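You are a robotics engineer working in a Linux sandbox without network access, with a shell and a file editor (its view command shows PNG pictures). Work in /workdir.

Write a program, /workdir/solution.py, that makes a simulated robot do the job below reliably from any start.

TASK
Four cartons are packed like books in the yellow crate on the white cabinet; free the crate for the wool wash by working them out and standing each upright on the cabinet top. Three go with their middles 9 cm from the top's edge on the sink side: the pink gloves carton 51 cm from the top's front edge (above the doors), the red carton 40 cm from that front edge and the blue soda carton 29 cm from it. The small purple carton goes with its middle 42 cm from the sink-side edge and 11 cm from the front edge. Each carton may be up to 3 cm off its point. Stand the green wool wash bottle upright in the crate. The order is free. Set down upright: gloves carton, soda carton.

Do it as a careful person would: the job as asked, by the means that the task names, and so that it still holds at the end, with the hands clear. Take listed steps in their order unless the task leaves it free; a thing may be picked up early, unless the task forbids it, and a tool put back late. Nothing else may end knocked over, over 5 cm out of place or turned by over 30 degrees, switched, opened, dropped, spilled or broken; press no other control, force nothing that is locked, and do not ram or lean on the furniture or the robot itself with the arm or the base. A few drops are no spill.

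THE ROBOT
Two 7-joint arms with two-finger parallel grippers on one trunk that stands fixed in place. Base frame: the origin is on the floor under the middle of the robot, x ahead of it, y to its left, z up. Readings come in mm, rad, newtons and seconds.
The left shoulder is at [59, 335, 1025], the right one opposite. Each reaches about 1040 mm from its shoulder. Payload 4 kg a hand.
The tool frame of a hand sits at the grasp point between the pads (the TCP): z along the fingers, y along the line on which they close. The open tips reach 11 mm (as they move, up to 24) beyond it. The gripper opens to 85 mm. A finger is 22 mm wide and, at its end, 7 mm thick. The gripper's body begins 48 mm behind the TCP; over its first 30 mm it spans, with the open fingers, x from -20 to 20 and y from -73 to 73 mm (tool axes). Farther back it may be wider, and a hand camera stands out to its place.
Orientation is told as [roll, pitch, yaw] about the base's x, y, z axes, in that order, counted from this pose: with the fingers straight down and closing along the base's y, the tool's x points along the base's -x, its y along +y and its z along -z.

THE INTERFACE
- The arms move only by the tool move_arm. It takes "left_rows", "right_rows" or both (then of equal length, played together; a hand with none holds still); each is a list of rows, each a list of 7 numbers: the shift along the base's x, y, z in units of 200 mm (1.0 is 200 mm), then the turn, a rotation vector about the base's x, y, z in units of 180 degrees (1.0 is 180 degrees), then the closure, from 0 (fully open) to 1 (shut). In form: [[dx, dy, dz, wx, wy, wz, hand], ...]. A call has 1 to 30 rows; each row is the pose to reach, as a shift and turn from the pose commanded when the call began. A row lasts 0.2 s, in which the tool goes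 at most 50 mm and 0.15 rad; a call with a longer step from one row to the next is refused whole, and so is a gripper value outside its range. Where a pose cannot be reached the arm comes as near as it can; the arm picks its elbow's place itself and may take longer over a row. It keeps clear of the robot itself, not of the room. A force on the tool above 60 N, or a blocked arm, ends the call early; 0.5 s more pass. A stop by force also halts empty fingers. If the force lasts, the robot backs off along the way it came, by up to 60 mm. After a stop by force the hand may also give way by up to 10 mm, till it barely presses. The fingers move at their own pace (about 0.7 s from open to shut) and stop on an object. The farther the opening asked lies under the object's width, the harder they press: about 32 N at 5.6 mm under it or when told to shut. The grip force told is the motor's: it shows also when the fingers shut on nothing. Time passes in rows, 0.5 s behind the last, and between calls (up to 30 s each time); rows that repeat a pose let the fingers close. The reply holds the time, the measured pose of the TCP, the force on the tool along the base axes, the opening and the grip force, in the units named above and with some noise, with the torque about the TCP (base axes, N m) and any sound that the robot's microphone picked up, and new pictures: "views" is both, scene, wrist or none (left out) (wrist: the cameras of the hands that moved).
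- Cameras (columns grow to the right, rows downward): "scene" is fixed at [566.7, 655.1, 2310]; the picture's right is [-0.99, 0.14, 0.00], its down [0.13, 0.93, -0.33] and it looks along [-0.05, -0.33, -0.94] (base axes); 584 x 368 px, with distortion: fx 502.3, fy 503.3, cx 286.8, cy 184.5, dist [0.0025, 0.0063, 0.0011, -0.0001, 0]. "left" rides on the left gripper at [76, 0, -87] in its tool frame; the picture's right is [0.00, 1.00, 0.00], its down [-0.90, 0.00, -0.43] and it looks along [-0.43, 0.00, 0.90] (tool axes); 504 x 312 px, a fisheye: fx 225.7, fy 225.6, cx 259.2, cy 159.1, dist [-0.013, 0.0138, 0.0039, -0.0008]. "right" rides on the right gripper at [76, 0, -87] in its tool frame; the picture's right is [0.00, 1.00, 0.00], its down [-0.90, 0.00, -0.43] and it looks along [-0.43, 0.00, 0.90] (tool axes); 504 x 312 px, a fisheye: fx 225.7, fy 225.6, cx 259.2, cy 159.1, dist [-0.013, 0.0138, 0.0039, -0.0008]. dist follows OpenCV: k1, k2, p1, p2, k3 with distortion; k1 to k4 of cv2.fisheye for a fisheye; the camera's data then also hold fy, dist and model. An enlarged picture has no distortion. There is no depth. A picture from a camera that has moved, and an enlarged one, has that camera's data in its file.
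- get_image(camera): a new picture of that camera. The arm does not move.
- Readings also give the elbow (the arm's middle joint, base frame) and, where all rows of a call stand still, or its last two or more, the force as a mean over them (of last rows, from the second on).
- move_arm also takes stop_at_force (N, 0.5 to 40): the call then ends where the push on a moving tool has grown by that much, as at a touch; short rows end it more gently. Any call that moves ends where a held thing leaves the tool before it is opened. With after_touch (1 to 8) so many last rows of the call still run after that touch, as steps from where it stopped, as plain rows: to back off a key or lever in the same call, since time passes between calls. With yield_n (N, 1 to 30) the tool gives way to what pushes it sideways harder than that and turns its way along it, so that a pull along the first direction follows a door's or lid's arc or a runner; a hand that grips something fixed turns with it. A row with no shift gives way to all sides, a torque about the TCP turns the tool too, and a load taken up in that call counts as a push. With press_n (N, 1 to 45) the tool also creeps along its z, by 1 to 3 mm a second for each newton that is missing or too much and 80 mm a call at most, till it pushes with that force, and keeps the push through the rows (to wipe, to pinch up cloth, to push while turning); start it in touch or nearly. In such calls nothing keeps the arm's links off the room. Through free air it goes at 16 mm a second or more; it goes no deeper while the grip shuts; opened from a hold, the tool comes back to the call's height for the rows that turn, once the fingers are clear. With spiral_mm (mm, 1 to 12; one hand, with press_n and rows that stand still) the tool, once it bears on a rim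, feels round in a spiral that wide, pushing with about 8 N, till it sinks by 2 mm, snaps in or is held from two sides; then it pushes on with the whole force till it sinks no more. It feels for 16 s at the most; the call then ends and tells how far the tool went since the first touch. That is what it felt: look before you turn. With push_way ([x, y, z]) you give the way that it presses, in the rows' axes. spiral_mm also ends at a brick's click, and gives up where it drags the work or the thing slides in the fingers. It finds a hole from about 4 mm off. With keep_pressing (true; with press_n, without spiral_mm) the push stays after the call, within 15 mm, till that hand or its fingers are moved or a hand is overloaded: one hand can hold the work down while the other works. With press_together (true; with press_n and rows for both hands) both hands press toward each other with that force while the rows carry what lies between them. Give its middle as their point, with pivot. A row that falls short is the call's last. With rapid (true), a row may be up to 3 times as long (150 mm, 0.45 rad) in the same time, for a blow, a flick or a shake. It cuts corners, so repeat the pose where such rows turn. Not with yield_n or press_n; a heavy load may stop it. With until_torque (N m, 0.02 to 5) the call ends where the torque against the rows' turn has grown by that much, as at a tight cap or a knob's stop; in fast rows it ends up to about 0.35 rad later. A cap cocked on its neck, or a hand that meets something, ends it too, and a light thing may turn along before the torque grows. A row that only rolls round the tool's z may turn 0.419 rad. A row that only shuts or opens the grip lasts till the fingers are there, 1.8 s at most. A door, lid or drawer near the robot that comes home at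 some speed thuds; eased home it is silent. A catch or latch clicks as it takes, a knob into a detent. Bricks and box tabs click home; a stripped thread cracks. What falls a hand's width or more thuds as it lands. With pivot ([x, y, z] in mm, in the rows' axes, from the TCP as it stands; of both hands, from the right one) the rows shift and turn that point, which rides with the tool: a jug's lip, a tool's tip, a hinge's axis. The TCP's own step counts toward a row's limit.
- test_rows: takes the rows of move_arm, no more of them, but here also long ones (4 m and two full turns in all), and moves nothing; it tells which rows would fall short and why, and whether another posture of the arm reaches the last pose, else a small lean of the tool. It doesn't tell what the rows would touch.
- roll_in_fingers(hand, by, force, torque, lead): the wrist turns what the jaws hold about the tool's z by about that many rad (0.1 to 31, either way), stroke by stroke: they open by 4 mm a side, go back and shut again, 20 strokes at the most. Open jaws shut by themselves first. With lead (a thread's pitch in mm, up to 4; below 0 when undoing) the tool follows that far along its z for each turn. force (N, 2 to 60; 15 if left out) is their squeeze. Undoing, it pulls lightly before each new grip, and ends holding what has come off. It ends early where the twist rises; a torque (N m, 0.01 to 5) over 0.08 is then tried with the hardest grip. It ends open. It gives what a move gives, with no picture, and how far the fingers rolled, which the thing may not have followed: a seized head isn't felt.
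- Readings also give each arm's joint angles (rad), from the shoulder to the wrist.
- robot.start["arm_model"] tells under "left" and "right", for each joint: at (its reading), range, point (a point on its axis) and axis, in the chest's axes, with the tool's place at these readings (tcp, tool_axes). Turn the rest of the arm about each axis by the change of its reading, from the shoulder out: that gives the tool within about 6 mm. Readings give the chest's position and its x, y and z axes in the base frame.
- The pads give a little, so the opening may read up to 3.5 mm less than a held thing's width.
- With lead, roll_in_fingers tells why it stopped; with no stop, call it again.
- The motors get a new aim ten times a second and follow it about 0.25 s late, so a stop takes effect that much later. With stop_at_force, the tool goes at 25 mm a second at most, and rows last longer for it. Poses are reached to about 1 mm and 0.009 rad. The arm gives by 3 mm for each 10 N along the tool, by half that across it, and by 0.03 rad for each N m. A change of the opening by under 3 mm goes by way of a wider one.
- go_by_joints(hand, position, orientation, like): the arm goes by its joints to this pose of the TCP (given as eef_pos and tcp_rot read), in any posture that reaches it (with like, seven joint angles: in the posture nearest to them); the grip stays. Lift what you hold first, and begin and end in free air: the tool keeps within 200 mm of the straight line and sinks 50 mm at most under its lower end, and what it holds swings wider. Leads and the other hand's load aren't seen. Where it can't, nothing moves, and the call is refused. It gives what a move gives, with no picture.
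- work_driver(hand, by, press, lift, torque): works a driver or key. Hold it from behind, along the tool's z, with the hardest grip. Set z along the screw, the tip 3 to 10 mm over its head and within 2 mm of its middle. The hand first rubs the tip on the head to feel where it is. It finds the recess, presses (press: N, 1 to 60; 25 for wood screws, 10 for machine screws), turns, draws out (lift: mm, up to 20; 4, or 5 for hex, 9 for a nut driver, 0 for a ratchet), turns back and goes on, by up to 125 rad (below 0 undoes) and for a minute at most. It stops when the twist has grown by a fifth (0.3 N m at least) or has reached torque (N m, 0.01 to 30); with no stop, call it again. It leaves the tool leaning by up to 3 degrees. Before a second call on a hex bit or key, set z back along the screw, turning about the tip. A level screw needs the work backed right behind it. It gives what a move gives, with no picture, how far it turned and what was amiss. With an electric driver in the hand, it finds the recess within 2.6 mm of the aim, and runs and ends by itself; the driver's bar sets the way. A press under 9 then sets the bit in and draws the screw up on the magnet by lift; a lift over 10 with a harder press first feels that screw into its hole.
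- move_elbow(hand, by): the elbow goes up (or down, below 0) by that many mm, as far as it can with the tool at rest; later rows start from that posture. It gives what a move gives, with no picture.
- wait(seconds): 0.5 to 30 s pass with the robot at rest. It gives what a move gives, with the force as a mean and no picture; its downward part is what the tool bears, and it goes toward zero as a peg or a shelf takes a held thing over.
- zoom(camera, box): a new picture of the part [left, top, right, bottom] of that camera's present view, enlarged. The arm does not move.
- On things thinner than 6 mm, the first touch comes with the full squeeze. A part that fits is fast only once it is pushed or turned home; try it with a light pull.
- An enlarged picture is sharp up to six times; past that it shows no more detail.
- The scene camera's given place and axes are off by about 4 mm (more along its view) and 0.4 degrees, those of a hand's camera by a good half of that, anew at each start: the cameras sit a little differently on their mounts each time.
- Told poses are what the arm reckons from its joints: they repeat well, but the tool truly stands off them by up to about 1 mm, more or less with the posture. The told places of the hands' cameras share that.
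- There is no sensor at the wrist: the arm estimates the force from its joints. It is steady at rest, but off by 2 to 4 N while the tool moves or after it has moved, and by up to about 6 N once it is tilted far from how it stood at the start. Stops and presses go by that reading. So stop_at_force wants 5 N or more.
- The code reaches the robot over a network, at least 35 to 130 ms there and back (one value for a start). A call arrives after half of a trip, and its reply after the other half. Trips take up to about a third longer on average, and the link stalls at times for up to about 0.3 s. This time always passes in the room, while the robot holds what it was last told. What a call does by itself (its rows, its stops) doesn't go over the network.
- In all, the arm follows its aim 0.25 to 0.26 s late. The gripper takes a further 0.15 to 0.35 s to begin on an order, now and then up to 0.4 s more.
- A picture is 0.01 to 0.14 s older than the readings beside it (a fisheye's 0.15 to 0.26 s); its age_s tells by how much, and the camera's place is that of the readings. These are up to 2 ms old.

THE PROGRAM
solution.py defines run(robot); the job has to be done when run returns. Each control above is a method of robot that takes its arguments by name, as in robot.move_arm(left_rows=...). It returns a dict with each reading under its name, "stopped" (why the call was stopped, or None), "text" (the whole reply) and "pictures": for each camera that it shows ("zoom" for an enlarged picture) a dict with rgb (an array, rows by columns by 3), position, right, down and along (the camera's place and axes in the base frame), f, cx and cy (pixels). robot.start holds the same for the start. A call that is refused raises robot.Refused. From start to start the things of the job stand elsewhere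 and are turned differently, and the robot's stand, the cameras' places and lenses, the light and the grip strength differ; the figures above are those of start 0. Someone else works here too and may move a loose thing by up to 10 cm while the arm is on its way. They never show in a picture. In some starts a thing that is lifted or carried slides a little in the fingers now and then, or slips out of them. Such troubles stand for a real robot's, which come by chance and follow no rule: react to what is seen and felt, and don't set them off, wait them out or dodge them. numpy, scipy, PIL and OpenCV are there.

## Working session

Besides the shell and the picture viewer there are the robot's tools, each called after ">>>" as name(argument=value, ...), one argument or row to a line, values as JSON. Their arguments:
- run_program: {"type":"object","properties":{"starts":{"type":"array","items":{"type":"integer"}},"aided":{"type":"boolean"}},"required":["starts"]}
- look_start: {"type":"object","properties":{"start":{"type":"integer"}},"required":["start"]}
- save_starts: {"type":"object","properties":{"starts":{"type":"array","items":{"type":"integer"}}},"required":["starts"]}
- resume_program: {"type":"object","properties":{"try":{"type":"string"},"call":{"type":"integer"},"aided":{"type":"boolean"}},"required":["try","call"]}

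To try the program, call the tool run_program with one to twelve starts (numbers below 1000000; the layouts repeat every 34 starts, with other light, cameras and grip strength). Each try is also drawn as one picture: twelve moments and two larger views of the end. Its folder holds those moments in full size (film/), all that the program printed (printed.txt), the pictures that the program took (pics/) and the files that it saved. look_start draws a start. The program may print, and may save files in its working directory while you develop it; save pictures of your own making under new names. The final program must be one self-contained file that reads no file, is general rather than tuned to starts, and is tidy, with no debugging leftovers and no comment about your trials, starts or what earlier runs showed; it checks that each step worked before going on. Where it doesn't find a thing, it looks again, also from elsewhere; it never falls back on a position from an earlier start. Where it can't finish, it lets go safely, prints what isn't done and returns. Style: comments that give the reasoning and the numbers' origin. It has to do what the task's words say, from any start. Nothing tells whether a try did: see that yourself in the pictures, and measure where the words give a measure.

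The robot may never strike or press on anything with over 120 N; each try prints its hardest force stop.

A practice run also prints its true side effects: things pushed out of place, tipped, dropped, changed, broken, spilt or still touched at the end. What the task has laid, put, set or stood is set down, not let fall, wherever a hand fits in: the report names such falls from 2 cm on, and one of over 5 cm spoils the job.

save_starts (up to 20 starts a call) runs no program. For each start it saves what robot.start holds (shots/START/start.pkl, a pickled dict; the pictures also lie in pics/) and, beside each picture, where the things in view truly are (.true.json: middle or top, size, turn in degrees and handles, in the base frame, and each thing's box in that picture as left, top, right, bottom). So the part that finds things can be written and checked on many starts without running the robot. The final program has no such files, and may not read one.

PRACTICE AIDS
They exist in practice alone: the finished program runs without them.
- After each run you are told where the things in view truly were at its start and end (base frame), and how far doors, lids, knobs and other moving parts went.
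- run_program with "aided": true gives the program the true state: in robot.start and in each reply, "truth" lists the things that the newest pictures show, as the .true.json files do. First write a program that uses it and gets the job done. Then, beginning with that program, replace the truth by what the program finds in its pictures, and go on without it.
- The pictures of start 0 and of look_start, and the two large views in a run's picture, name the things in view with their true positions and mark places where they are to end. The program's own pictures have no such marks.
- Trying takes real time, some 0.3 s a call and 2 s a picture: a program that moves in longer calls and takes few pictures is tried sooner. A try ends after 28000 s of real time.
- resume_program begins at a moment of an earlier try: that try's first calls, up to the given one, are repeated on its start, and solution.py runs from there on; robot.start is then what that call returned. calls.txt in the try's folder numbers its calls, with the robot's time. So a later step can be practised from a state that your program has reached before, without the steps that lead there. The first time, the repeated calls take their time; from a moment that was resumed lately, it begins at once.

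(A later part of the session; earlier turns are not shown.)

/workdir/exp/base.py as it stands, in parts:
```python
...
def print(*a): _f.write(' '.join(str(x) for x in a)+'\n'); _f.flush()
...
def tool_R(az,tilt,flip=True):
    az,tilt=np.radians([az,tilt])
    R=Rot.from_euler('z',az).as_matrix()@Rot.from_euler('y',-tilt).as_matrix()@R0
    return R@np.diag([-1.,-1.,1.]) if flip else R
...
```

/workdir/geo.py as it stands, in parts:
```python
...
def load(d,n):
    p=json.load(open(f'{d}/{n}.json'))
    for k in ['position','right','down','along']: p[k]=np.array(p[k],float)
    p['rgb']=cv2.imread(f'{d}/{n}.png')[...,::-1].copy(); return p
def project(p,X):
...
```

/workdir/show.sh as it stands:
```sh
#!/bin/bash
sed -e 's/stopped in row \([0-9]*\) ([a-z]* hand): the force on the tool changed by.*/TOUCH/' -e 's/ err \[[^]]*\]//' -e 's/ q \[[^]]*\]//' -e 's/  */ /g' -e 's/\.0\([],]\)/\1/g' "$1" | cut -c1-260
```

>>> run_program(
  starts=[36,70,35,69,43,47,58,59,62,63,93,96],
  aided=true,
)

```text
start 36: the program ran to its end; ended at 172 s after 89 calls; force stops 0; side effects: none; picture: runs/006_start36/film.png
truly, at the start (base frame, mm): gloves box middle [440.0, -12.0, 964.0], turned 0.0 degrees; white cabinet top top [620.0, 150.0, 870.0], turned -90.0 degrees; colour catcher box middle [440.0, 32.0, 949.0], turned 0.0 degrees; washing soda box middle [440.0, 84.0, 959.0], turned 0.0 degrees; moth sachet box middle [440.0, -56.0, 944.0], turned 0.0 degrees; wool wash bottle middle [797.0, 51.0, 993.0], turned 75.0 degrees; ammonia bottle cap middle [632.0, 134.0, 1179.0], turned -49.0 degrees; ammonia bottle middle [632.0, 134.0, 1028.0], turned -49.0 degrees; bleach jug cap middle [707.0, 233.0, 1227.0], turned -35.0 degrees; bleach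 jug middle [708.0, 232.0, 1053.0], turned -35.0 degrees; can crate middle [440.0, -1.0, 915.0], turned -90.0 degrees; wool wash bottle cap middle [798.0, 56.0, 1128.0], turned 75.0 degrees
truly, at the end (base frame, mm): gloves box middle [836.0, -159.0, 960.0], turned 0.0 degrees; colour catcher box middle [722.0, -155.0, 945.0], turned 68.0 degrees; washing soda box middle [612.0, -156.0, 955.0], turned 60.0 degrees; moth sachet box middle [430.0, 171.0, 940.0], turned 0.0 degrees; wool wash bottle middle [446.0, -4.0, 997.0], turned 77.0 degrees; can crate top [440.0, -1.0, 874.0], turned -90.0 degrees; wool wash bottle cap middle [447.0, 0.0, 1132.0], turned 77.0 degrees; can crate middle [440.0, -1.0, 915.0], turned -90.0 degrees; ammonia bottle cap middle [632.0, 134.0, 1179.0], turned -49.0 degrees; ammonia bottle middle [632.0, 134.0, 1028.0], turned -49.0 degrees; bleach jug cap middle [707.0, 233.0, 1227.0], turned -35.0 degrees; bleach jug middle [708.0, 232.0, 1053.0], turned -35.0 degrees
truly, parts that move: washer wall switch turns from -7 (shut) to 7 (open) degrees: 7 at the start, 7 to 7 on the way, 7 at the end; hot tap turns from 0 (shut) to 120 (open) degrees: 0 at the start, 0 to 0 on the way, 0 at the end; cold tap turns from 0 (shut) to 120 (open) degrees: 0 at the start, 0 to 0 on the way, 0 at the end

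start 70: the program ran to its end; ended at 166 s after 89 calls; force stops 0; side effects: none; picture: runs/006_start70/film.png
truly, at the start (base frame, mm): gloves box middle [440.0, -12.0, 964.0], turned 0.0 degrees; white cabinet top top [620.0, 150.0, 870.0], turned -90.0 degrees; colour catcher box middle [440.0, 32.0, 949.0], turned 0.0 degrees; washing soda box middle [440.0, 84.0, 959.0], turned 0.0 degrees; moth sachet box middle [440.0, -56.0, 944.0], turned 0.0 degrees; wool wash bottle middle [797.0, 51.0, 993.0], turned 75.0 degrees; ammonia bottle cap middle [632.0, 134.0, 1179.0], turned -49.0 degrees; ammonia bottle middle [632.0, 134.0, 1028.0], turned -49.0 degrees; can crate middle [440.0, -1.0, 915.0], turned -90.0 degrees; bleach jug middle [708.0, 232.0, 1053.0], turned -35.0 degrees; bleach jug cap middle [707.0, 233.0, 1227.0], turned -35.0 degrees; wool wash bottle cap middle [798.0, 56.0, 1128.0], turned 75.0 degrees
truly, at the end (base frame, mm): gloves box middle [836.0, -160.0, 960.0], turned 0.0 degrees; colour catcher box middle [722.0, -156.0, 945.0], turned 69.0 degrees; washing soda box middle [610.0, -159.0, 955.0], turned 60.0 degrees; moth sachet box middle [431.0, 170.0, 940.0], turned 0.0 degrees; wool wash bottle middle [442.0, -3.0, 997.0], turned 75.0 degrees; can crate top [440.0, -1.0, 874.0], turned -90.0 degrees; wool wash bottle cap middle [443.0, 1.0, 1132.0], turned 75.0 degrees; can crate middle [440.0, -1.0, 915.0], turned -90.0 degrees; ammonia bottle cap middle [632.0, 134.0, 1179.0], turned -49.0 degrees; ammonia bottle middle [632.0, 134.0, 1028.0], turned -49.0 degrees; bleach jug cap middle [707.0, 233.0, 1227.0], turned -35.0 degrees; bleach jug middle [708.0, 232.0, 1053.0], turned -35.0 degrees
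truly, parts that move: washer wall switch turns from -7 (shut) to 7 (open) degrees: 7 at the start, 7 to 7 on the way, 7 at the end; hot tap turns from 0 (shut) to 120 (open) degrees: 0 at the start, 0 to 0 on the way, 0 at the end; cold tap turns from 0 (shut) to 120 (open) degrees: 0 at the start, 0 to 0 on the way, 0 at the end

start 35: the program ran to its end; ended at 147 s after 78 calls; force stops 0; side effects: none; picture: runs/006_start35/film.png
truly, at the start (base frame, mm): gloves box middle [440.0, -26.0, 964.0], turned 0.0 degrees; white cabinet top top [620.0, 150.0, 870.0], turned -90.0 degrees; colour catcher box middle [440.0, 18.0, 949.0], turned 0.0 degrees; washing soda box middle [409.0, 83.0, 959.0], turned 0.0 degrees; moth sachet box middle [440.0, -70.0, 944.0], turned 0.0 degrees; wool wash bottle middle [811.0, -33.0, 993.0], turned 144.0 degrees; ammonia bottle cap middle [632.0, 120.0, 1179.0], turned -49.0 degrees; ammonia bottle middle [632.0, 120.0, 1028.0], turned -49.0 degrees; can crate middle [440.0, -15.0, 915.0], turned -90.0 degrees; bleach jug middle [708.0, 218.0, 1053.0], turned -35.0 degrees; bleach jug cap middle [707.0, 219.0, 1227.0], turned -35.0 degrees; wool wash bottle cap middle [808.0, -30.0, 1128.0], turned 144.0 degrees
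truly, at the end (base frame, mm): gloves box middle [835.0, -159.0, 960.0], turned -1.0 degrees; white cabinet top top [620.0, 150.0, 870.0], turned -90.0 degrees; colour catcher box middle [723.0, -154.0, 945.0], turned 68.0 degrees; washing soda box middle [613.0, -156.0, 955.0], turned 60.0 degrees; moth sachet box middle [431.0, 170.0, 940.0], turned 0.0 degrees; wool wash bottle middle [441.0, -11.0, 997.0], turned 146.0 degrees; can crate top [440.0, -15.0, 874.0], turned -90.0 degrees; wool wash bottle cap middle [437.0, -9.0, 1132.0], turned 146.0 degrees; can crate middle [440.0, -15.0, 915.0], turned -90.0 degrees; ammonia bottle cap middle [632.0, 120.0, 1179.0], turned -49.0 degrees; ammonia bottle middle [632.0, 120.0, 1028.0], turned -49.0 degrees; bleach jug cap middle [707.0, 219.0, 1227.0], turned -35.0 degrees; bleach jug middle [708.0, 218.0, 1053.0], turned -35.0 degrees
truly, parts that move: washer wall switch turns from -7 (shut) to 7 (open) degrees: 7 at the start, 7 to 7 on the way, 7 at the end; hot tap turns from 0 (shut) to 120 (open) degrees: 0 at the start, 0 to 0 on the way, 0 at the end; cold tap turns from 0 (shut) to 120 (open) degrees: 0 at the start, 0 to 0 on the way, 0 at the end

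start 69: the program ran to its end; ended at 150 s after 78 calls; force stops 0; side effects: none; picture: runs/006_start69/film.png
truly, at the start (base frame, mm): gloves box middle [440.0, -26.0, 964.0], turned 0.0 degrees; white cabinet top top [620.0, 150.0, 870.0], turned -90.0 degrees; colour catcher box middle [440.0, 18.0, 949.0], turned 0.0 degrees; washing soda box middle [409.0, 83.0, 959.0], turned 0.0 degrees; moth sachet box middle [440.0, -70.0, 944.0], turned 0.0 degrees; wool wash bottle middle [811.0, -32.0, 993.0], turned 144.0 degrees; ammonia bottle cap middle [632.0, 120.0, 1179.0], turned -49.0 degrees; ammonia bottle middle [632.0, 120.0, 1028.0], turned -49.0 degrees; can crate middle [440.0, -15.0, 915.0], turned -90.0 degrees; bleach jug cap middle [707.0, 219.0, 1227.0], turned -35.0 degrees; bleach jug middle [708.0, 218.0, 1053.0], turned -35.0 degrees
truly, at the end (base frame, mm): gloves box middle [835.0, -161.0, 960.0], turned 0.0 degrees; white cabinet top top [620.0, 150.0, 870.0], turned -90.0 degrees; colour catcher box middle [722.0, -158.0, 945.0], turned 68.0 degrees; washing soda box middle [610.0, -160.0, 955.0], turned 60.0 degrees; moth sachet box middle [430.0, 169.0, 940.0], turned 0.0 degrees; wool wash bottle middle [443.0, -14.0, 997.0], turned 147.0 degrees; can crate top [440.0, -15.0, 874.0], turned -90.0 degrees; wool wash bottle cap middle [439.0, -11.0, 1132.0], turned 147.0 degrees; can crate middle [440.0, -15.0, 915.0], turned -90.0 degrees; ammonia bottle cap middle [632.0, 120.0, 1179.0], turned -49.0 degrees; ammonia bottle middle [632.0, 120.0, 1028.0], turned -49.0 degrees; bleach jug cap middle [707.0, 219.0, 1227.0], turned -35.0 degrees; bleach jug middle [708.0, 218.0, 1053.0], turned -35.0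 degrees
truly, parts that move: washer wall switch turns from -7 (shut) to 7 (open) degrees: 7 at the start, 7 to 7 on the way, 7 at the end; hot tap turns from 0 (shut) to 120 (open) degrees: 0 at the start, 0 to 0 on the way, 0 at the end; cold tap turns from 0 (shut) to 120 (open) degrees: 0 at the start, 0 to 0 on the way, 0 at the end

start 43: the program ran to its end; ended at 155 s after 78 calls; force stops 0; side effects: none; picture: runs/006_start43/film.png
truly, at the start (base frame, mm): gloves box middle [440.0, -36.0, 964.0], turned 0.0 degrees; white cabinet top top [620.0, 150.0, 870.0], turned -90.0 degrees; colour catcher box middle [440.0, 8.0, 949.0], turned 0.0 degrees; washing soda box middle [440.0, 60.0, 959.0], turned 0.0 degrees; moth sachet box middle [440.0, -80.0, 944.0], turned 0.0 degrees; wool wash bottle middle [754.0, -38.0, 993.0], turned 5.0 degrees; ammonia bottle cap middle [632.0, 110.0, 1179.0], turned -49.0 degrees; ammonia bottle middle [632.0, 110.0, 1028.0], turned -49.0 degrees; can crate middle [440.0, -25.0, 915.0], turned -90.0 degrees; bleach jug cap middle [707.0, 209.0, 1227.0], turned -35.0 degrees; bleach jug middle [708.0, 208.0, 1053.0], turned -35.0 degrees; wool wash bottle cap middle [759.0, -38.0, 1128.0], turned 5.0 degrees
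truly, at the end (base frame, mm): gloves box middle [834.0, -159.0, 960.0], turned 0.0 degrees; white cabinet top top [620.0, 150.0, 870.0], turned -90.0 degrees; colour catcher box middle [721.0, -157.0, 945.0], turned 68.0 degrees; washing soda box middle [611.0, -160.0, 955.0], turned 60.0 degrees; moth sachet box middle [430.0, 171.0, 940.0], turned 0.0 degrees; wool wash bottle middle [442.0, -23.0, 997.0], turned 1.0 degrees; can crate top [440.0, -25.0, 874.0], turned -90.0 degrees; wool wash bottle cap middle [447.0, -23.0, 1132.0], turned 1.0 degrees; can crate middle [440.0, -25.0, 915.0], turned -90.0 degrees; ammonia bottle cap middle [632.0, 110.0, 1179.0], turned -49.0 degrees; ammonia bottle middle [632.0, 110.0, 1028.0], turned -49.0 degrees; bleach jug cap middle [707.0, 209.0, 1227.0], turned -35.0 degrees; bleach jug middle [708.0, 208.0, 1053.0], turned -35.0 degrees
truly, parts that move: washer wall switch turns from -7 (shut) to 7 (open) degrees: 7 at the start, 7 to 7 on the way, 7 at the end; hot tap turns from 0 (shut) to 120 (open) degrees: 0 at the start, 0 to 0 on the way, 0 at the end; cold tap turns from 0 (shut) to 120 (open) degrees: 0 at the start, 0 to 0 on the way, 0 at the end

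start 47: the program ran to its end; ended at 87 s after 46 calls; force stops 0; side effects: washing soda box tipped; colour catcher box is still touched; picture: runs/006_start47/film.png
truly, at the start (base frame, mm): gloves box middle [440.0, -33.0, 964.0], turned 0.0 degrees; white cabinet top top [620.0, 150.0, 870.0], turned -90.0 degrees; colour catcher box middle [440.0, 11.0, 949.0], turned 0.0 degrees; washing soda box middle [445.0, 71.0, 959.0], turned 0.0 degrees; moth sachet box middle [440.0, -77.0, 944.0], turned 0.0 degrees; wool wash bottle middle [681.0, -19.0, 993.0], turned -175.0 degrees; ammonia bottle cap middle [632.0, 113.0, 1179.0], turned -49.0 degrees; can crate middle [440.0, -22.0, 915.0], turned -90.0 degrees; wool wash bottle cap middle [676.0, -20.0, 1128.0], turned -175.0 degrees; ammonia bottle middle [632.0, 113.0, 1028.0], turned -49.0 degrees; bleach jug cap middle [707.0, 212.0, 1227.0], turned -35.0 degrees; bleach jug middle [708.0, 211.0, 1053.0], turned -35.0 degrees
truly, at the end (base frame, mm): gloves box middle [898.0, -188.0, 962.0], turned 74.0 degrees; white cabinet top top [620.0, 150.0, 870.0], turned -90.0 degrees; colour catcher box middle [719.0, -157.0, 1000.0], turned 68.0 degrees; washing soda box middle [708.0, -213.0, 897.0], turned 60.0 degrees; moth sachet box middle [440.0, -77.0, 944.0], turned 0.0 degrees; wool wash bottle middle [703.0, -20.0, 993.0], turned -173.0 degrees; can crate top [440.0, -22.0, 874.0], turned -90.0 degrees; wool wash bottle cap middle [698.0, -20.0, 1128.0], turned -173.0 degrees; ammonia bottle middle [632.0, 113.0, 1028.0], turned -49.0 degrees; ammonia bottle cap middle [632.0, 113.0, 1179.0], turned -49.0 degrees; hot tap middle [859.0, -445.0, 1020.0], turned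 to 0.0 degrees (shut 0.0, open 120.0); can crate middle [440.0, -22.0, 915.0], turned -90.0 degrees; bleach jug cap middle [707.0, 212.0, 1227.0], turned -35.0 degrees; bleach jug middle [708.0, 211.0, 1053.0], turned -35.0 degrees
truly, parts that move: washer wall switch turns from -7 (shut) to 7 (open) degrees: 7 at the start, 7 to 7 on the way, 7 at the end; hot tap turns from 0 (shut) to 120 (open) degrees: 0 at the start, 0 to 0 on the way, 0 at the end; cold tap turns from 0 (shut) to 120 (open) degrees: 0 at the start, 0 to 0 on the way, 0 at the end

start 58: the program ran to its end; ended at 150 s after 78 calls; force stops 0; side effects: none; picture: runs/006_start58/film.png
truly, at the start (base frame, mm): gloves box middle [440.0, -53.0, 964.0], turned 0.0 degrees; white cabinet top top [620.0, 150.0, 870.0], turned -90.0 degrees; colour catcher box middle [440.0, -9.0, 949.0], turned 0.0 degrees; washing soda box middle [440.0, 43.0, 959.0], turned 0.0 degrees; moth sachet box middle [440.0, -97.0, 944.0], turned 0.0 degrees; wool wash bottle middle [802.0, -56.0, 993.0], turned -58.0 degrees; ammonia bottle cap middle [632.0, 93.0, 1179.0], turned -49.0 degrees; ammonia bottle middle [632.0, 93.0, 1028.0], turned -49.0 degrees; can crate middle [440.0, -42.0, 915.0], turned -90.0 degrees; bleach jug middle [708.0, 191.0, 1053.0], turned -35.0 degrees; wool wash bottle cap middle [804.0, -60.0, 1128.0], turned -58.0 degrees
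truly, at the end (base frame, mm): gloves box middle [835.0, -161.0, 960.0], turned 0.0 degrees; white cabinet top top [620.0, 150.0, 870.0], turned -90.0 degrees; colour catcher box middle [722.0, -157.0, 945.0], turned 68.0 degrees; washing soda box middle [611.0, -160.0, 955.0], turned 60.0 degrees; moth sachet box middle [432.0, 169.0, 940.0], turned 0.0 degrees; wool wash bottle middle [442.0, -36.0, 997.0], turned -58.0 degrees; can crate top [440.0, -42.0, 874.0], turned -90.0 degrees; wool wash bottle cap middle [444.0, -40.0, 1132.0], turned -58.0 degrees; can crate middle [440.0, -42.0, 915.0], turned -90.0 degrees; ammonia bottle cap middle [632.0, 93.0, 1179.0], turned -49.0 degrees; ammonia bottle middle [632.0, 93.0, 1028.0], turned -49.0 degrees; bleach jug cap middle [707.0, 192.0, 1227.0], turned -35.0 degrees; bleach jug middle [708.0, 191.0, 1053.0], turned -35.0 degrees
truly, parts that move: hot tap turns from 0 (shut) to 120 (open) degrees: 0 at the start, 0 to 0 on the way, 0 at the end; washer wall switch turns from -7 (shut) to 7 (open) degrees: 7 at the start, 7 to 7 on the way, 7 at the end; cold tap turns from 0 (shut) to 120 (open) degrees: 0 at the start, 0 to 0 on the way, 0 at the end

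start 59: the program ran to its end; ended at 152 s after 88 calls; force stops 0; side effects: wool wash tipped; wool wash was dropped, not set down; picture: runs/006_start59/film.png
truly, at the start (base frame, mm): gloves box middle [440.0, -32.0, 964.0], turned 0.0 degrees; white cabinet top top [620.0, 150.0, 870.0], turned -90.0 degrees; colour catcher box middle [440.0, 12.0, 949.0], turned 0.0 degrees; washing soda box middle [440.0, 64.0, 959.0], turned 0.0 degrees; moth sachet box middle [440.0, -76.0, 944.0], turned 0.0 degrees; wool wash bottle middle [772.0, -32.0, 993.0], turned 145.0 degrees; ammonia bottle cap middle [632.0, 114.0, 1179.0], turned -49.0 degrees; can crate middle [440.0, -21.0, 915.0], turned -90.0 degrees; ammonia bottle middle [632.0, 114.0, 1028.0], turned -49.0 degrees; bleach jug cap middle [707.0, 213.0, 1227.0], turned -35.0 degrees; bleach jug middle [708.0, 212.0, 1053.0], turned -35.0 degrees
truly, at the end (base frame, mm): gloves box middle [835.0, -162.0, 960.0], turned 0.0 degrees; white cabinet top top [620.0, 150.0, 870.0], turned -90.0 degrees; colour catcher box middle [721.0, -156.0, 945.0], turned 68.0 degrees; washing soda box middle [610.0, -159.0, 955.0], turned 60.0 degrees; moth sachet box middle [431.0, 170.0, 940.0], turned 0.0 degrees; wool wash bottle middle [853.0, 91.0, 904.0], turned 147.0 degrees; can crate top [440.0, -21.0, 874.0], turned -90.0 degrees; ammonia bottle cap middle [632.0, 114.0, 1179.0], turned -49.0 degrees; bleach jug cap middle [707.0, 213.0, 1227.0], turned -35.0 degrees; ammonia bottle middle [632.0, 114.0, 1028.0], turned -49.0 degrees; bleach jug middle [708.0, 212.0, 1053.0], turned -35.0 degrees; can crate middle [440.0, -21.0, 915.0], turned -90.0 degrees; washer wall switch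 middle [935.0, 261.0, 1108.0], turned to 7.0 degrees (shut -7.0, open 7.0)
truly, parts that move: washer wall switch turns from -7 (shut) to 7 (open) degrees: 7 at the start, 7 to 7 on the way, 7 at the end; hot tap turns from 0 (shut) to 120 (open) degrees: 0 at the start, 0 to 0 on the way, 0 at the end; cold tap turns from 0 (shut) to 120 (open) degrees: 0 at the start, 0 to 0 on the way, 0 at the end

start 62: the program ran to its end; ended at 84 s after 46 calls; force stops 0; side effects: colour catcher box is still touched; gloves box is still touched; colour catcher box does not stay where it was left; picture: runs/006_start62/film.png
truly, at the start (base frame, mm): gloves box middle [440.0, -5.0, 964.0], turned 0.0 degrees; white cabinet top top [620.0, 150.0, 870.0], turned -90.0 degrees; colour catcher box middle [440.0, 39.0, 949.0], turned 0.0 degrees; washing soda box middle [440.0, 91.0, 959.0], turned 0.0 degrees; moth sachet box middle [440.0, -49.0, 944.0], turned 0.0 degrees; wool wash bottle middle [696.0, -33.0, 993.0], turned -6.0 degrees; ammonia bottle cap middle [632.0, 141.0, 1179.0], turned -49.0 degrees; ammonia bottle middle [632.0, 141.0, 1028.0], turned -49.0 degrees; can crate middle [440.0, 6.0, 915.0], turned -90.0 degrees; bleach jug middle [708.0, 239.0, 1053.0], turned -35.0 degrees; bleach jug cap middle [707.0, 240.0, 1227.0], turned -35.0 degrees; wool wash bottle cap middle [701.0, -34.0, 1128.0], turned -6.0 degrees
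truly, at the end (base frame, mm): gloves box middle [799.0, -160.0, 958.0], turned -1.0 degrees; white cabinet top top [620.0, 150.0, 870.0], turned -90.0 degrees; colour catcher box middle [722.0, -152.0, 1000.0], turned 69.0 degrees; washing soda box middle [611.0, -157.0, 955.0], turned 60.0 degrees; moth sachet box middle [440.0, -49.0, 944.0], turned -1.0 degrees; wool wash bottle middle [707.0, -35.0, 993.0], turned -7.0 degrees; can crate top [440.0, 6.0, 874.0], turned -90.0 degrees; wool wash bottle cap middle [712.0, -35.0, 1128.0], turned -7.0 degrees; ammonia bottle middle [632.0, 141.0, 1028.0], turned -49.0 degrees; hot tap middle [859.0, -445.0, 1020.0], turned to 0.0 degrees (shut 0.0, open 120.0); ammonia bottle cap middle [632.0, 141.0, 1179.0], turned -49.0 degrees; bleach jug cap middle [707.0, 240.0, 1227.0], turned -35.0 degrees; can crate middle [440.0, 6.0, 915.0], turned -90.0 degrees; bleach jug middle [708.0, 239.0, 1053.0], turned -35.0 degrees; striped rag middle [852.0, -16.0, 1455.0], its own corners [[849.0, 100.0, 1468.0], [853.0, -118.0, 1475.0], [861.0, -127.0, 1446.0], [884.0, 88.0, 1446.0]], 24% lying open
truly, parts that move: washer wall switch turns from -7 (shut) to 7 (open) degrees: 7 at the start, 7 to 7 on the way, 7 at the end; hot tap turns from 0 (shut) to 120 (open) degrees: 0 at the start, 0 to 0 on the way, 0 at the end; cold tap turns from 0 (shut) to 120 (open) degrees: 0 at the start, 0 to 0 on the way, 0 at the end

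start 63: the program ran to its end; ended at 178 s after 106 calls; force stops 0; side effects: none; picture: runs/006_start63/film.png
truly, at the start (base frame, mm): gloves box middle [440.0, -54.0, 964.0], turned 0.0 degrees; white cabinet top top [620.0, 150.0, 870.0], turned -90.0 degrees; colour catcher box middle [440.0, -10.0, 949.0], turned 0.0 degrees; washing soda box middle [440.0, 42.0, 959.0], turned 0.0 degrees; moth sachet box middle [440.0, -98.0, 944.0], turned 0.0 degrees; wool wash bottle middle [847.0, 2.0, 993.0], turned 74.0 degrees; ammonia bottle cap middle [632.0, 92.0, 1179.0], turned -49.0 degrees; ammonia bottle middle [632.0, 92.0, 1028.0], turned -49.0 degrees; can crate middle [440.0, -43.0, 915.0], turned -90.0 degrees; bleach jug middle [708.0, 190.0, 1053.0], turned -35.0 degrees; wool wash bottle cap middle [848.0, 7.0, 1128.0], turned 74.0 degrees
truly, at the end (base frame, mm): gloves box middle [835.0, -161.0, 960.0], turned 0.0 degrees; white cabinet top top [620.0, 150.0, 870.0], turned -90.0 degrees; colour catcher box middle [722.0, -158.0, 945.0], turned 69.0 degrees; washing soda box middle [610.0, -159.0, 955.0], turned 60.0 degrees; moth sachet box middle [430.0, 170.0, 940.0], turned 0.0 degrees; wool wash bottle middle [442.0, -45.0, 997.0], turned 74.0 degrees; can crate top [440.0, -43.0, 874.0], turned -90.0 degrees; wool wash bottle cap middle [444.0, -41.0, 1132.0], turned 74.0 degrees; can crate middle [440.0, -43.0, 915.0], turned -90.0 degrees; ammonia bottle cap middle [632.0, 92.0, 1179.0], turned -49.0 degrees; ammonia bottle middle [632.0, 92.0, 1028.0], turned -49.0 degrees; bleach jug cap middle [707.0, 191.0, 1227.0], turned -35.0 degrees; bleach jug middle [708.0, 190.0, 1053.0], turned -35.0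 degrees
truly, parts that move: hot tap turns from 0 (shut) to 120 (open) degrees: 0 at the start, 0 to 0 on the way, 0 at the end; washer wall switch turns from -7 (shut) to 7 (open) degrees: 7 at the start, 7 to 7 on the way, 7 at the end; cold tap turns from 0 (shut) to 120 (open) degrees: 0 at the start, 0 to 0 on the way, 0 at the end; gas cock turns from 90 (shut) to 0 (open) degrees: -0 at the start, -0 to -0 on the way, -0 at the end

start 93: the program ran to its end; ended at 153 s after 89 calls; force stops 0; side effects: none; picture: runs/006_start93/film.png
truly, at the start (base frame, mm): gloves box middle [440.0, -32.0, 964.0], turned 0.0 degrees; white cabinet top top [620.0, 150.0, 870.0], turned -90.0 degrees; colour catcher box middle [440.0, 12.0, 949.0], turned 0.0 degrees; washing soda box middle [440.0, 64.0, 959.0], turned 0.0 degrees; moth sachet box middle [440.0, -76.0, 944.0], turned 0.0 degrees; wool wash bottle middle [771.0, -33.0, 993.0], turned 145.0 degrees; ammonia bottle cap middle [632.0, 114.0, 1179.0], turned -49.0 degrees; ammonia bottle middle [632.0, 114.0, 1028.0], turned -49.0 degrees; can crate middle [440.0, -21.0, 915.0], turned -90.0 degrees; bleach jug middle [708.0, 212.0, 1053.0], turned -35.0 degrees; bleach jug cap middle [707.0, 213.0, 1227.0], turned -35.0 degrees; wool wash bottle cap middle [768.0, -30.0, 1128.0], turned 145.0 degrees
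truly, at the end (base frame, mm): gloves box middle [836.0, -161.0, 960.0], turned 0.0 degrees; white cabinet top top [620.0, 150.0, 870.0], turned -90.0 degrees; colour catcher box middle [722.0, -157.0, 945.0], turned 69.0 degrees; washing soda box middle [611.0, -161.0, 955.0], turned 60.0 degrees; moth sachet box middle [431.0, 170.0, 940.0], turned 0.0 degrees; wool wash bottle middle [444.0, -21.0, 997.0], turned 146.0 degrees; can crate top [440.0, -21.0, 874.0], turned -90.0 degrees; wool wash bottle cap middle [440.0, -18.0, 1132.0], turned 146.0 degrees; can crate middle [440.0, -21.0, 915.0], turned -90.0 degrees; ammonia bottle cap middle [632.0, 114.0, 1179.0], turned -49.0 degrees; ammonia bottle middle [632.0, 114.0, 1028.0], turned -49.0 degrees; bleach jug cap middle [707.0, 213.0, 1227.0], turned -35.0 degrees; bleach jug middle [708.0, 212.0, 1053.0], turned -35.0 degrees
truly, parts that move: washer wall switch turns from -7 (shut) to 7 (open) degrees: 7 at the start, 7 to 7 on the way, 7 at the end; hot tap turns from 0 (shut) to 120 (open) degrees: 0 at the start, 0 to 0 on the way, 0 at the end; cold tap turns from 0 (shut) to 120 (open) degrees: 0 at the start, 0 to 0 on the way, 0 at the end

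start 96: the program ran to its end; ended at 62 s after 36 calls; force stops 0; side effects: washing soda box tipped; colour catcher box tipped; washing soda box was dropped, not set down; picture: runs/006_start96/film.png
truly, at the start (base frame, mm): gloves box middle [440.0, -5.0, 964.0], turned 0.0 degrees; white cabinet top top [620.0, 150.0, 870.0], turned -90.0 degrees; colour catcher box middle [440.0, 39.0, 949.0], turned 0.0 degrees; washing soda box middle [440.0, 91.0, 959.0], turned 0.0 degrees; moth sachet box middle [440.0, -49.0, 944.0], turned 0.0 degrees; wool wash bottle middle [696.0, -33.0, 993.0], turned -6.0 degrees; ammonia bottle cap middle [632.0, 141.0, 1179.0], turned -49.0 degrees; can crate middle [440.0, 6.0, 915.0], turned -90.0 degrees; ammonia bottle middle [632.0, 141.0, 1028.0], turned -49.0 degrees; bleach jug cap middle [707.0, 240.0, 1227.0], turned -35.0 degrees; wool wash bottle cap middle [701.0, -34.0, 1128.0], turned -6.0 degrees; bleach jug middle [708.0, 239.0, 1053.0], turned -35.0 degrees
truly, at the end (base frame, mm): gloves box middle [788.0, -160.0, 960.0], turned 0.0 degrees; white cabinet top top [620.0, 150.0, 870.0], turned -90.0 degrees; colour catcher box middle [440.0, -20.0, 942.0], turned 0.0 degrees; washing soda box middle [580.0, -350.0, 873.0], turned 35.0 degrees; moth sachet box middle [440.0, -88.0, 944.0], turned 0.0 degrees; wool wash bottle middle [703.0, -34.0, 993.0], turned -8.0 degrees; wool wash bottle cap middle [708.0, -34.0, 1128.0], turned -8.0 degrees; can crate middle [440.0, 5.0, 915.0], turned -90.0 degrees; ammonia bottle cap middle [632.0, 141.0, 1179.0], turned -49.0 degrees; ammonia bottle middle [632.0, 141.0, 1028.0], turned -49.0 degrees; bleach jug cap middle [707.0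, 240.0, 1227.0], turned -35.0 degrees; bleach jug middle [708.0, 239.0, 1053.0], turned -35.0 degrees
truly, parts that move: washer wall switch turns from -7 (shut) to 7 (open) degrees: 7 at the start, 7 to 7 on the way, 7 at the end; hot tap turns from 0 (shut) to 120 (open) degrees: 0 at the start, 0 to 0 on the way, 0 at the end; cold tap turns from 0 (shut) to 120 (open) degrees: 0 at the start, 0 to 0 on the way, 0 at the end
```

```bash
cd /workdir
cat > an6.py <<'E'
import re,glob,sys
for d in sorted(glob.glob('runs/006_*')):
    L=open(d+'/log.txt').read().split('\n'); out=[]; last=None; prev=None; cur=None
    for l in L:
        m=re.match(r'(\S+( above)?) (left|right) t([\d.]+) p \[([^]]*)\].* gap ([\d.]+) ([\d.]+) q \[[^]]*\] (.*)',l)
        if m:
            last=m
            if m[1]=='empty': out.append('S=%s'%m[7])
            continue
        if l.startswith('LOST'): out.append('LOST('+last[8][:90]+')')
        if l.startswith('ABORT'): out.append(l)
        m=re.match(r'\s+truth (\w+) \[([^]]*)\] (\S+) (\S+) rel \[([^]]*)\] ?(.*)',l)
        if m and last:
            rel=[float(x) for x in m[5].split()]; c=[float(x) for x in m[2].split(',')]
            if last[1] in('near','pre') and prev is not None and prev[0]==m[1] and abs(c[0]-prev[1][0])+abs(c[1]-prev[1][1])>6: out.append('MOVED %s %s'%(m[1],last[1]))
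            prev=(m[1],c)
            if last[1]=='shut': out.append('\n   %s gap %s F %s:'%(m[1],last[6],last[7])); cur=rel[2]; tl=0; n=0
            elif last[1] in('lift','carry','lower'):
                n+=1
                if abs(rel[2]-cur)>=2.5 or abs(int(m[4])-tl)>2: out.append('[%s%d dz %d tilt %s gap %s F %s %s]'%(last[1],n,rel[2]-cur,m[4],last[6],last[7],m[6])); cur=rel[2]; tl=int(m[4])
    print(d[-7:],' '.join(out))
E
python3 an6.py
```

```text
start35 S=23.8 
   pink gap 39.5 F 8.2: 
   blue gap 54.9 F 34.8: 
   red gap 39.5 F 9.1: 
   purple gap 39.5 F 6.4: 
   bottle gap 48.9 F 38.6:
start36 S=21.4 
   pink gap 39.3 F 9.9: 
   blue gap 54.9 F 29.1: 
   red gap 39.3 F 12.8: 
   purple gap 39.6 F 7.4: 
   bottle gap 48.3 F 28.8:
start43 S=25.3 
   pink gap 39.7 F 10.4: 
   blue gap 55.2 F 31.0: [carry6 dz -5 tilt 0 gap 54.7 F 31.2 ] 
   red gap 39.7 F 11.2: [carry6 dz -7 tilt 1 gap 39.2 F 11.0 ] 
   purple gap 39.7 F 7.6: 
   bottle gap 48.8 F 30.8:
start47 S=23.0 
   pink gap 39.4 F 6.8: [carry5 dz 2 tilt 19 gap 39.4 F 7.5 ] 
   blue gap 55.1 F 27.9: 
   red gap 39.4 F 10.4: [lift1 dz -15 tilt 0 gap 39.4 F 11.2 ] ABORT 
start58 S=24.7 
   pink gap 39.7 F 8.2: 
   blue gap 54.7 F 30.0: 
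   red gap 39.7 F 8.7: 
   purple gap 39.7 F 7.5: 
   bottle gap 47.7 F 29.7:
start59 S=35.5 
   pink gap 39.3 F 10.9: 
   blue gap 54.9 F 39.4: [lift2 dz -46 tilt 0 gap 45.6 F 0.1 ] LOST(stopped in row 1 (right hand): the held thing left the tool; the commanded pose is now the) 
   blue gap 55.2 F 39.3: [lift4 dz -3 tilt 0 gap 54.9 F 39.2 ] 
   red gap 39.6 F 10.8: 
   purple gap 39.6 F 5.9: 
   bottle gap 48.9 F 43.2: [lift2 dz -138 tilt 91 gap 0.0 F 35.6 ] LOST(stopped in row 4 (right hand): the held thing left the tool; the commanded pose is now the) ABORT 
start62 S=35.4 
   pink gap 39.6 F 10.3: [carry5 dz 2 tilt 14 gap 39.2 F 10.7 ] 
   blue gap 54.8 F 44.0: 
   red gap 39.2 F 12.4: ABORT 
start63 S=22.9 
   pink gap 39.6 F 9.3: [lift4 dz -4 tilt 1 gap 39.6 F 9.7 ] 
   blue gap 55.2 F 27.6: [lift2 dz -45 tilt 0 gap 44.9 F 0.2 ] LOST(stopped in row 1 (right hand): the held thing left the tool; the commanded pose is now the) 
   blue gap 55.2 F 22.3: [lift3 dz -4 tilt 0 gap 54.7 F 27.2 ] 
   red gap 39.1 F 10.1: [carry6 dz -4 tilt 1 gap 39.1 F 10.8 ] [lower7 dz -35 tilt 1 gap 36.7 F 0.9 ] LOST(stopped in row 7 (right hand): the held thing left the tool; the commanded pose is now the) 
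   red gap 39.1 F 12.4: [lower7 dz -6 tilt 2 gap 39.1 F 12.7 ] 
   purple gap 39.6 F 7.1: 
   bottle gap 48.0 F 27.4:
start69 S=29.7 
   pink gap 39.6 F 8.7: 
   blue gap 54.8 F 36.2: 
   red gap 39.6 F 10.0: 
   purple gap 39.6 F 7.8: 
   bottle gap 48.4 F 35.1:
start70 S=29.7 
   pink gap 39.3 F 12.9: 
   blue gap 55.2 F 36.1: [carry5 dz -5 tilt 0 gap 54.9 F 36.7 ] [carry6 dz -7 tilt 0 gap 54.9 F 36.4 ] 
   red gap 39.3 F 15.4: [lift3 dz -5 tilt 1 gap 39.3 F 14.8 ] [carry6 dz -5 tilt 2 gap 39.3 F 14.6 ] 
   purple gap 39.6 F 9.6: 
   bottle gap 48.3 F 36.2:
start93 S=30.3 
   pink gap 39.6 F 6.8: [carry7 dz -3 tilt 0 gap 39.6 F 6.9 ] 
   blue gap 54.8 F 30.2: [lift1 dz -7 tilt 0 gap 55.4 F 1.2 ] [lift2 dz -38 tilt 0 gap 46.9 F 0.0 ] LOST(stopped in row 2 (right hand): the held thing left the tool; the commanded pose is now the) 
   blue gap 55.1 F 30.5: [carry5 dz -6 tilt 0 gap 54.8 F 30.5 ] 
   red gap 39.6 F 10.7: [carry6 dz -5 tilt 1 gap 39.3 F 10.5 ] 
   purple gap 39.6 F 4.5: 
   bottle gap 48.8 F 38.1:
start96 S=34.0 
   pink gap 39.7 F 8.4: [carry5 dz 4 tilt 16 gap 39.7 F 9.4 ] 
   blue gap 54.9 F 32.4: [lift1 dz -17 tilt 0 gap 54.2 F 1.2 ] [carry6 dz -228 tilt 113 gap 46.8 F 0.1 ] LOST(stopped in row 7 (right hand): the held thing left the tool; the commanded pose is now the) [carry7 dz -7 tilt 109 gap 46.8 F 0.1 ] ABORT fallen
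```

```bash
cd /workdir; for s in 59 63 93 96; do echo == $s; ./show.sh runs/006_start$s/log.txt | grep -v -E '^(left_|right_|clock|chest|left j|right j)' | grep -B8 -A3 '^LOST' | cut -c1-150; grep -i -E 'sound|heard|thud' runs/006_start$s/log.txt; done
```

```text
== 59
shut right t49.4 p [ 438. 64.2 1048.9] F [-1.4, 0.2, -0.9] gap 54.9 39.4 
 truth blue [440, 64, 959] 0.0 0 rel [ 2. -0. -90.] 
lift right t50.4 p [ 438.7 63.7 1063.1] F [-0.6, -1.1, -8.2] gap 54.9 38.8 
 truth blue [441, 63, 973] 0.0 0 rel [ 2. -1. -90.] 
lift right t51.7 p [ 438.9 64. 1095. ] F [-1.4, 0.1, -0.2] gap 45.6 0.1 
 truth blue [440, 62, 959] 0.0 0 rel [ 1. -2. -136.] 
lift right t52.5 p [ 438.9 63.9 1094.2] F [-0.2, -1.3, -1.8] gap 47.1 0.0 stopped in row 1 (right hand): the held thing left the tool; the commanded p
 truth blue [440, 62, 959] 0.0 0 rel [ 1. -2. -135.] 
LOST clock: 52.5
stopped in row 1 (right hand): the held thing left the tool; the commanded pose is now the measured one
 truth blue [440, 62, 959] 0.0 0 rel [ 1. -2. -135.] 
 truth blue [440, 62, 959] 0.0 0 rel [ 1. -2. -135.] 
--
 truth bottle [772, -32, 993] 145.0 0 rel [ 59. 21. -155.] 
in right t141.2 p [ 763.2 -31.2 1118.6] F [-1, -0.9, 0.7] gap 85.2 0.2 
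shut right t143.8 p [ 763.5 -31.1 1118.8] F [-1.3, -1.2, -0.2] gap 48.9 43.2 
 truth bottle [772, -32, 993] 145.0 0 rel [ 8. -1. -126.] 
lift right t144.8 p [ 764. -30. 1129.9] F [-0.2, 1.5, -10.4] gap 48.3 43.3 
 truth bottle [771, -31, 1004] 146.0 1 rel [ 7. -1. -126.] 
lift right t147.1 p [ 763.8 -31.2 1168.4] F [-0.7, -0.7, 1.3] gap 0.0 35.6 stopped in row 4 (right hand): the held thing left the tool; the commanded 
 truth bottle [853, 91, 904] 147.0 91 rel [ 89. 122. -264.] 
LOST clock: 147.1
heard: thud
stopped in row 4 (right hand): the held thing left the tool; the commanded pose is now the measured one
 truth bottle [853, 91, 904] 147.0 91 rel [ 89. 122. -264.] 
heard: thud
== 63
shut right t47.4 p [ 438.4 42. 1048.8] F [0.3, 1.3, 0.1] gap 55.2 27.6 
 truth blue [440, 42, 959] 0.0 0 rel [ 2. 0. -90.] 
lift right t48.3 p [ 438.2 42. 1062.9] F [0, 0.1, -9.1] gap 55.2 28.0 
 truth blue [439, 42, 973] 1.0 0 rel [ 1. 0. -90.] 
lift right t49.5 p [ 439.1 43. 1094.4] F [0.8, 0.6, -1.2] gap 44.9 0.2 
 truth blue [440, 42, 959] 0.0 0 rel [ 1. -1. -135.] 
lift right t50.2 p [ 439.2 42.9 1093.8] F [-0.6, 0.3, -0.7] gap 49.7 0.1 stopped in row 1 (right hand): the held thing left the tool; the commanded po
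 truth blue [440, 42, 959] 0.0 0 rel [ 1. -1. -135.] 
LOST clock: 50.2
head pan, tilt: [0.428, 0.787]
stopped in row 1 (right hand): the held thing left the tool; the commanded pose is now the measured one
 truth blue [440, 42, 959] 0.0 0 rel [ 1. -1. -135.] 
--
lift right t89.9 p [ 436. -10.5 1186.8] F [-1.6, 0.5, -2.8] gap 39.1 9.5 
 truth red [440, -11, 1126] 0.0 0 rel [ 4. -0. -61.] 
carry right t91.6 p [ 435.5 -160.3 1188. ] F [-0.7, 0.5, -2.3] gap 39.1 10.0 
 truth red [439, -161, 1128] 0.0 0 rel [ 4. -1. -60.] 
carry right t95.1 p [ 713.9 -159.2 1187. ] F [1, -1.1, -1.5] gap 39.1 10.8 
 truth red [716, -156, 1123] 68.0 1 rel [ 2. 3. -64.] 
lower right t98.0 p [ 719.5 -160. 1043.6] F [0.7, -1.6, 2.1] gap 36.7 0.9 stopped in row 7 (right hand): the held thing left the tool; the commanded p
 truth red [723, -153, 945] 69.0 1 rel [ 4. 7. -99.] 
LOST clock: 98.0
head pan, tilt: [0.428, 0.787]
heard: thud
stopped in row 7 (right hand): the held thing left the tool; the commanded pose is now the measured one
heard: thud
== 93
 truth blue [440, 64, 959] 0.0 0 rel [ 0. 1. -135.] 
down right t45.2 p [ 438.3 64.8 1048.2] F [1, 2.7, 0.4] gap 77.2 0.1 
shut right t47.0 p [ 438.2 64.1 1048.6] F [0.7, 1.8, 0.1] gap 54.8 30.2 
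 truth blue [440, 64, 959] 0.0 0 rel [ 2. -0. -90.] 
lift right t48.0 p [ 438.7 64.1 1063.9] F [0, 1.8, -5] gap 55.4 1.2 
 truth blue [440, 64, 967] 0.0 0 rel [ 1. -0. -97.] 
lift right t49.4 p [ 438.6 64.6 1093.7] F [-0.2, 2, -0.4] gap 46.9 0.0 stopped in row 2 (right hand): the held thing left the tool; the commanded pose
 truth blue [440, 64, 959] 0.0 0 rel [ 1. -1. -135.] 
LOST clock: 49.4
stopped in row 2 (right hand): the held thing left the tool; the commanded pose is now the measured one
 truth blue [440, 64, 959] 0.0 0 rel [ 1. -1. -135.] 
 truth blue [440, 64, 959] 0.0 0 rel [ 1. -1. -135.] 
== 96
lift right t51.9 p [ 438.8 90.4 1130. ] F [1.1, 2.1, -8.6] gap 52.7 24.9 
 truth blue [440, 91, 1024] 0.0 1 rel [ 1. 1. -106.] 
lift right t53.5 p [ 438.6 91.5 1208.2] F [-1.5, 0.4, -8.3] gap 52.7 24.1 
 truth blue [439, 91, 1102] 0.0 1 rel [ 0. -0. -106.] 
carry right t56.3 p [ 438.7 -160.4 1209.1] F [-0.3, 1.5, -6.8] gap 52.4 23.0 
 truth blue [438, -160, 1103] 0.0 2 rel [ -1. 0. -106.] 
carry right t58.2 p [ 539.6 -160.2 1215.2] F [1.8, -0.3, 0.2] gap 46.8 0.1 stopped in row 7 (right hand): the held thing left the tool; the commanded 
 truth blue [574, -329, 880] 28.0 113 rel [ 34. -169. -335.] 
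LOST clock: 58.2
heard: thud
stopped in row 7 (right hand): the held thing left the tool; the commanded pose is now the measured one
 truth blue [580, -350, 873] 35.0 109 rel [ 42. -190. -342.] 
heard: thud
```

```bash
cd /workdir
ls runs/006_start36/pics | grep zoom | head; python3 - <<'E'
from geo import *
import glob,pickle,sys; sys.path.insert(0,'exp')
from base import tool_R
d='runs/006_start36/pics'
log=pickle.load(open('runs/006_start36/log.pkl','rb'))
g=[r for t,r in log if t=='gap']
ims=[]
for n,r in zip(sorted(glob.glob(d+'/*zoom.png')),g):
    p=load(d,n.split('/')[-1][:-4]); R=tool_R(90,0); tcp=np.array(r['right_eef_pos']); print(r['right_finger_gap'])
    zs,ys=np.meshgrid(np.arange(-110,35,.2),np.arange(-5,85,.2),indexing='ij')
    X=tcp+ys[...,None]*R[:,1]+zs[...,None]*R[:,2]+6*R[:,0]
    uv=project(p,X).astype(np.float32)
    im=cv2.remap(p['rgb'][...,::-1],uv[...,0],uv[...,1],cv2.INTER_CUBIC); im=(255*(im/255.)**0.55).astype(np.uint8)
    for z in range(-100,35,10): c=int((z+110)*5); cv2.line(im,(0,c),(450,c),(0,200,0),1); cv2.putText(im,str(z),(410,c-2),0,.4,(0,0,255),1)
    for y in range(0,85,10): c=int((y+5)*5); cv2.line(im,(c,0),(c,725),(0,200,0),1); cv2.putText(im,str(y),(c+2,720),0,.4,(0,0,255),1)
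    ims.append(im)
cv2.imwrite('v/a.png',np.hstack(ims))
E
for s in 35 36 43 58 59 63 69 70 93; do grep -m1 'truth bottle' runs/006_start$s/log.txt | cut -c1-60; done
```

```text
012_zoom.json
012_zoom.png
014_zoom.json
014_zoom.png
016_zoom.json
016_zoom.png
019_zoom.json
019_zoom.png
85.2
62.4
50.4
40.5
    truth bottle [811.0, -33.0, 993.0] 144.0 0 rel [ 133.   
    truth bottle [797.0, 51.0, 993.0] 75.0 0 rel [ 122.   60
    truth bottle [754.0, -38.0, 993.0] 5.0 0 rel [ 122.   54
    truth bottle [802.0, -56.0, 993.0] -58.0 0 rel [ 127.   
    truth bottle [772.0, -32.0, 993.0] 145.0 0 rel [ 131.   
    truth bottle [847.0, 2.0, 993.0] 74.0 0 rel [ 125.   50.
    truth bottle [811.0, -32.0, 993.0] 144.0 0 rel [ 132.   
    truth bottle [797.0, 51.0, 993.0] 75.0 0 rel [ 121.   60
    truth bottle [771.0, -33.0, 993.0] 145.0 0 rel [ 131.   
```

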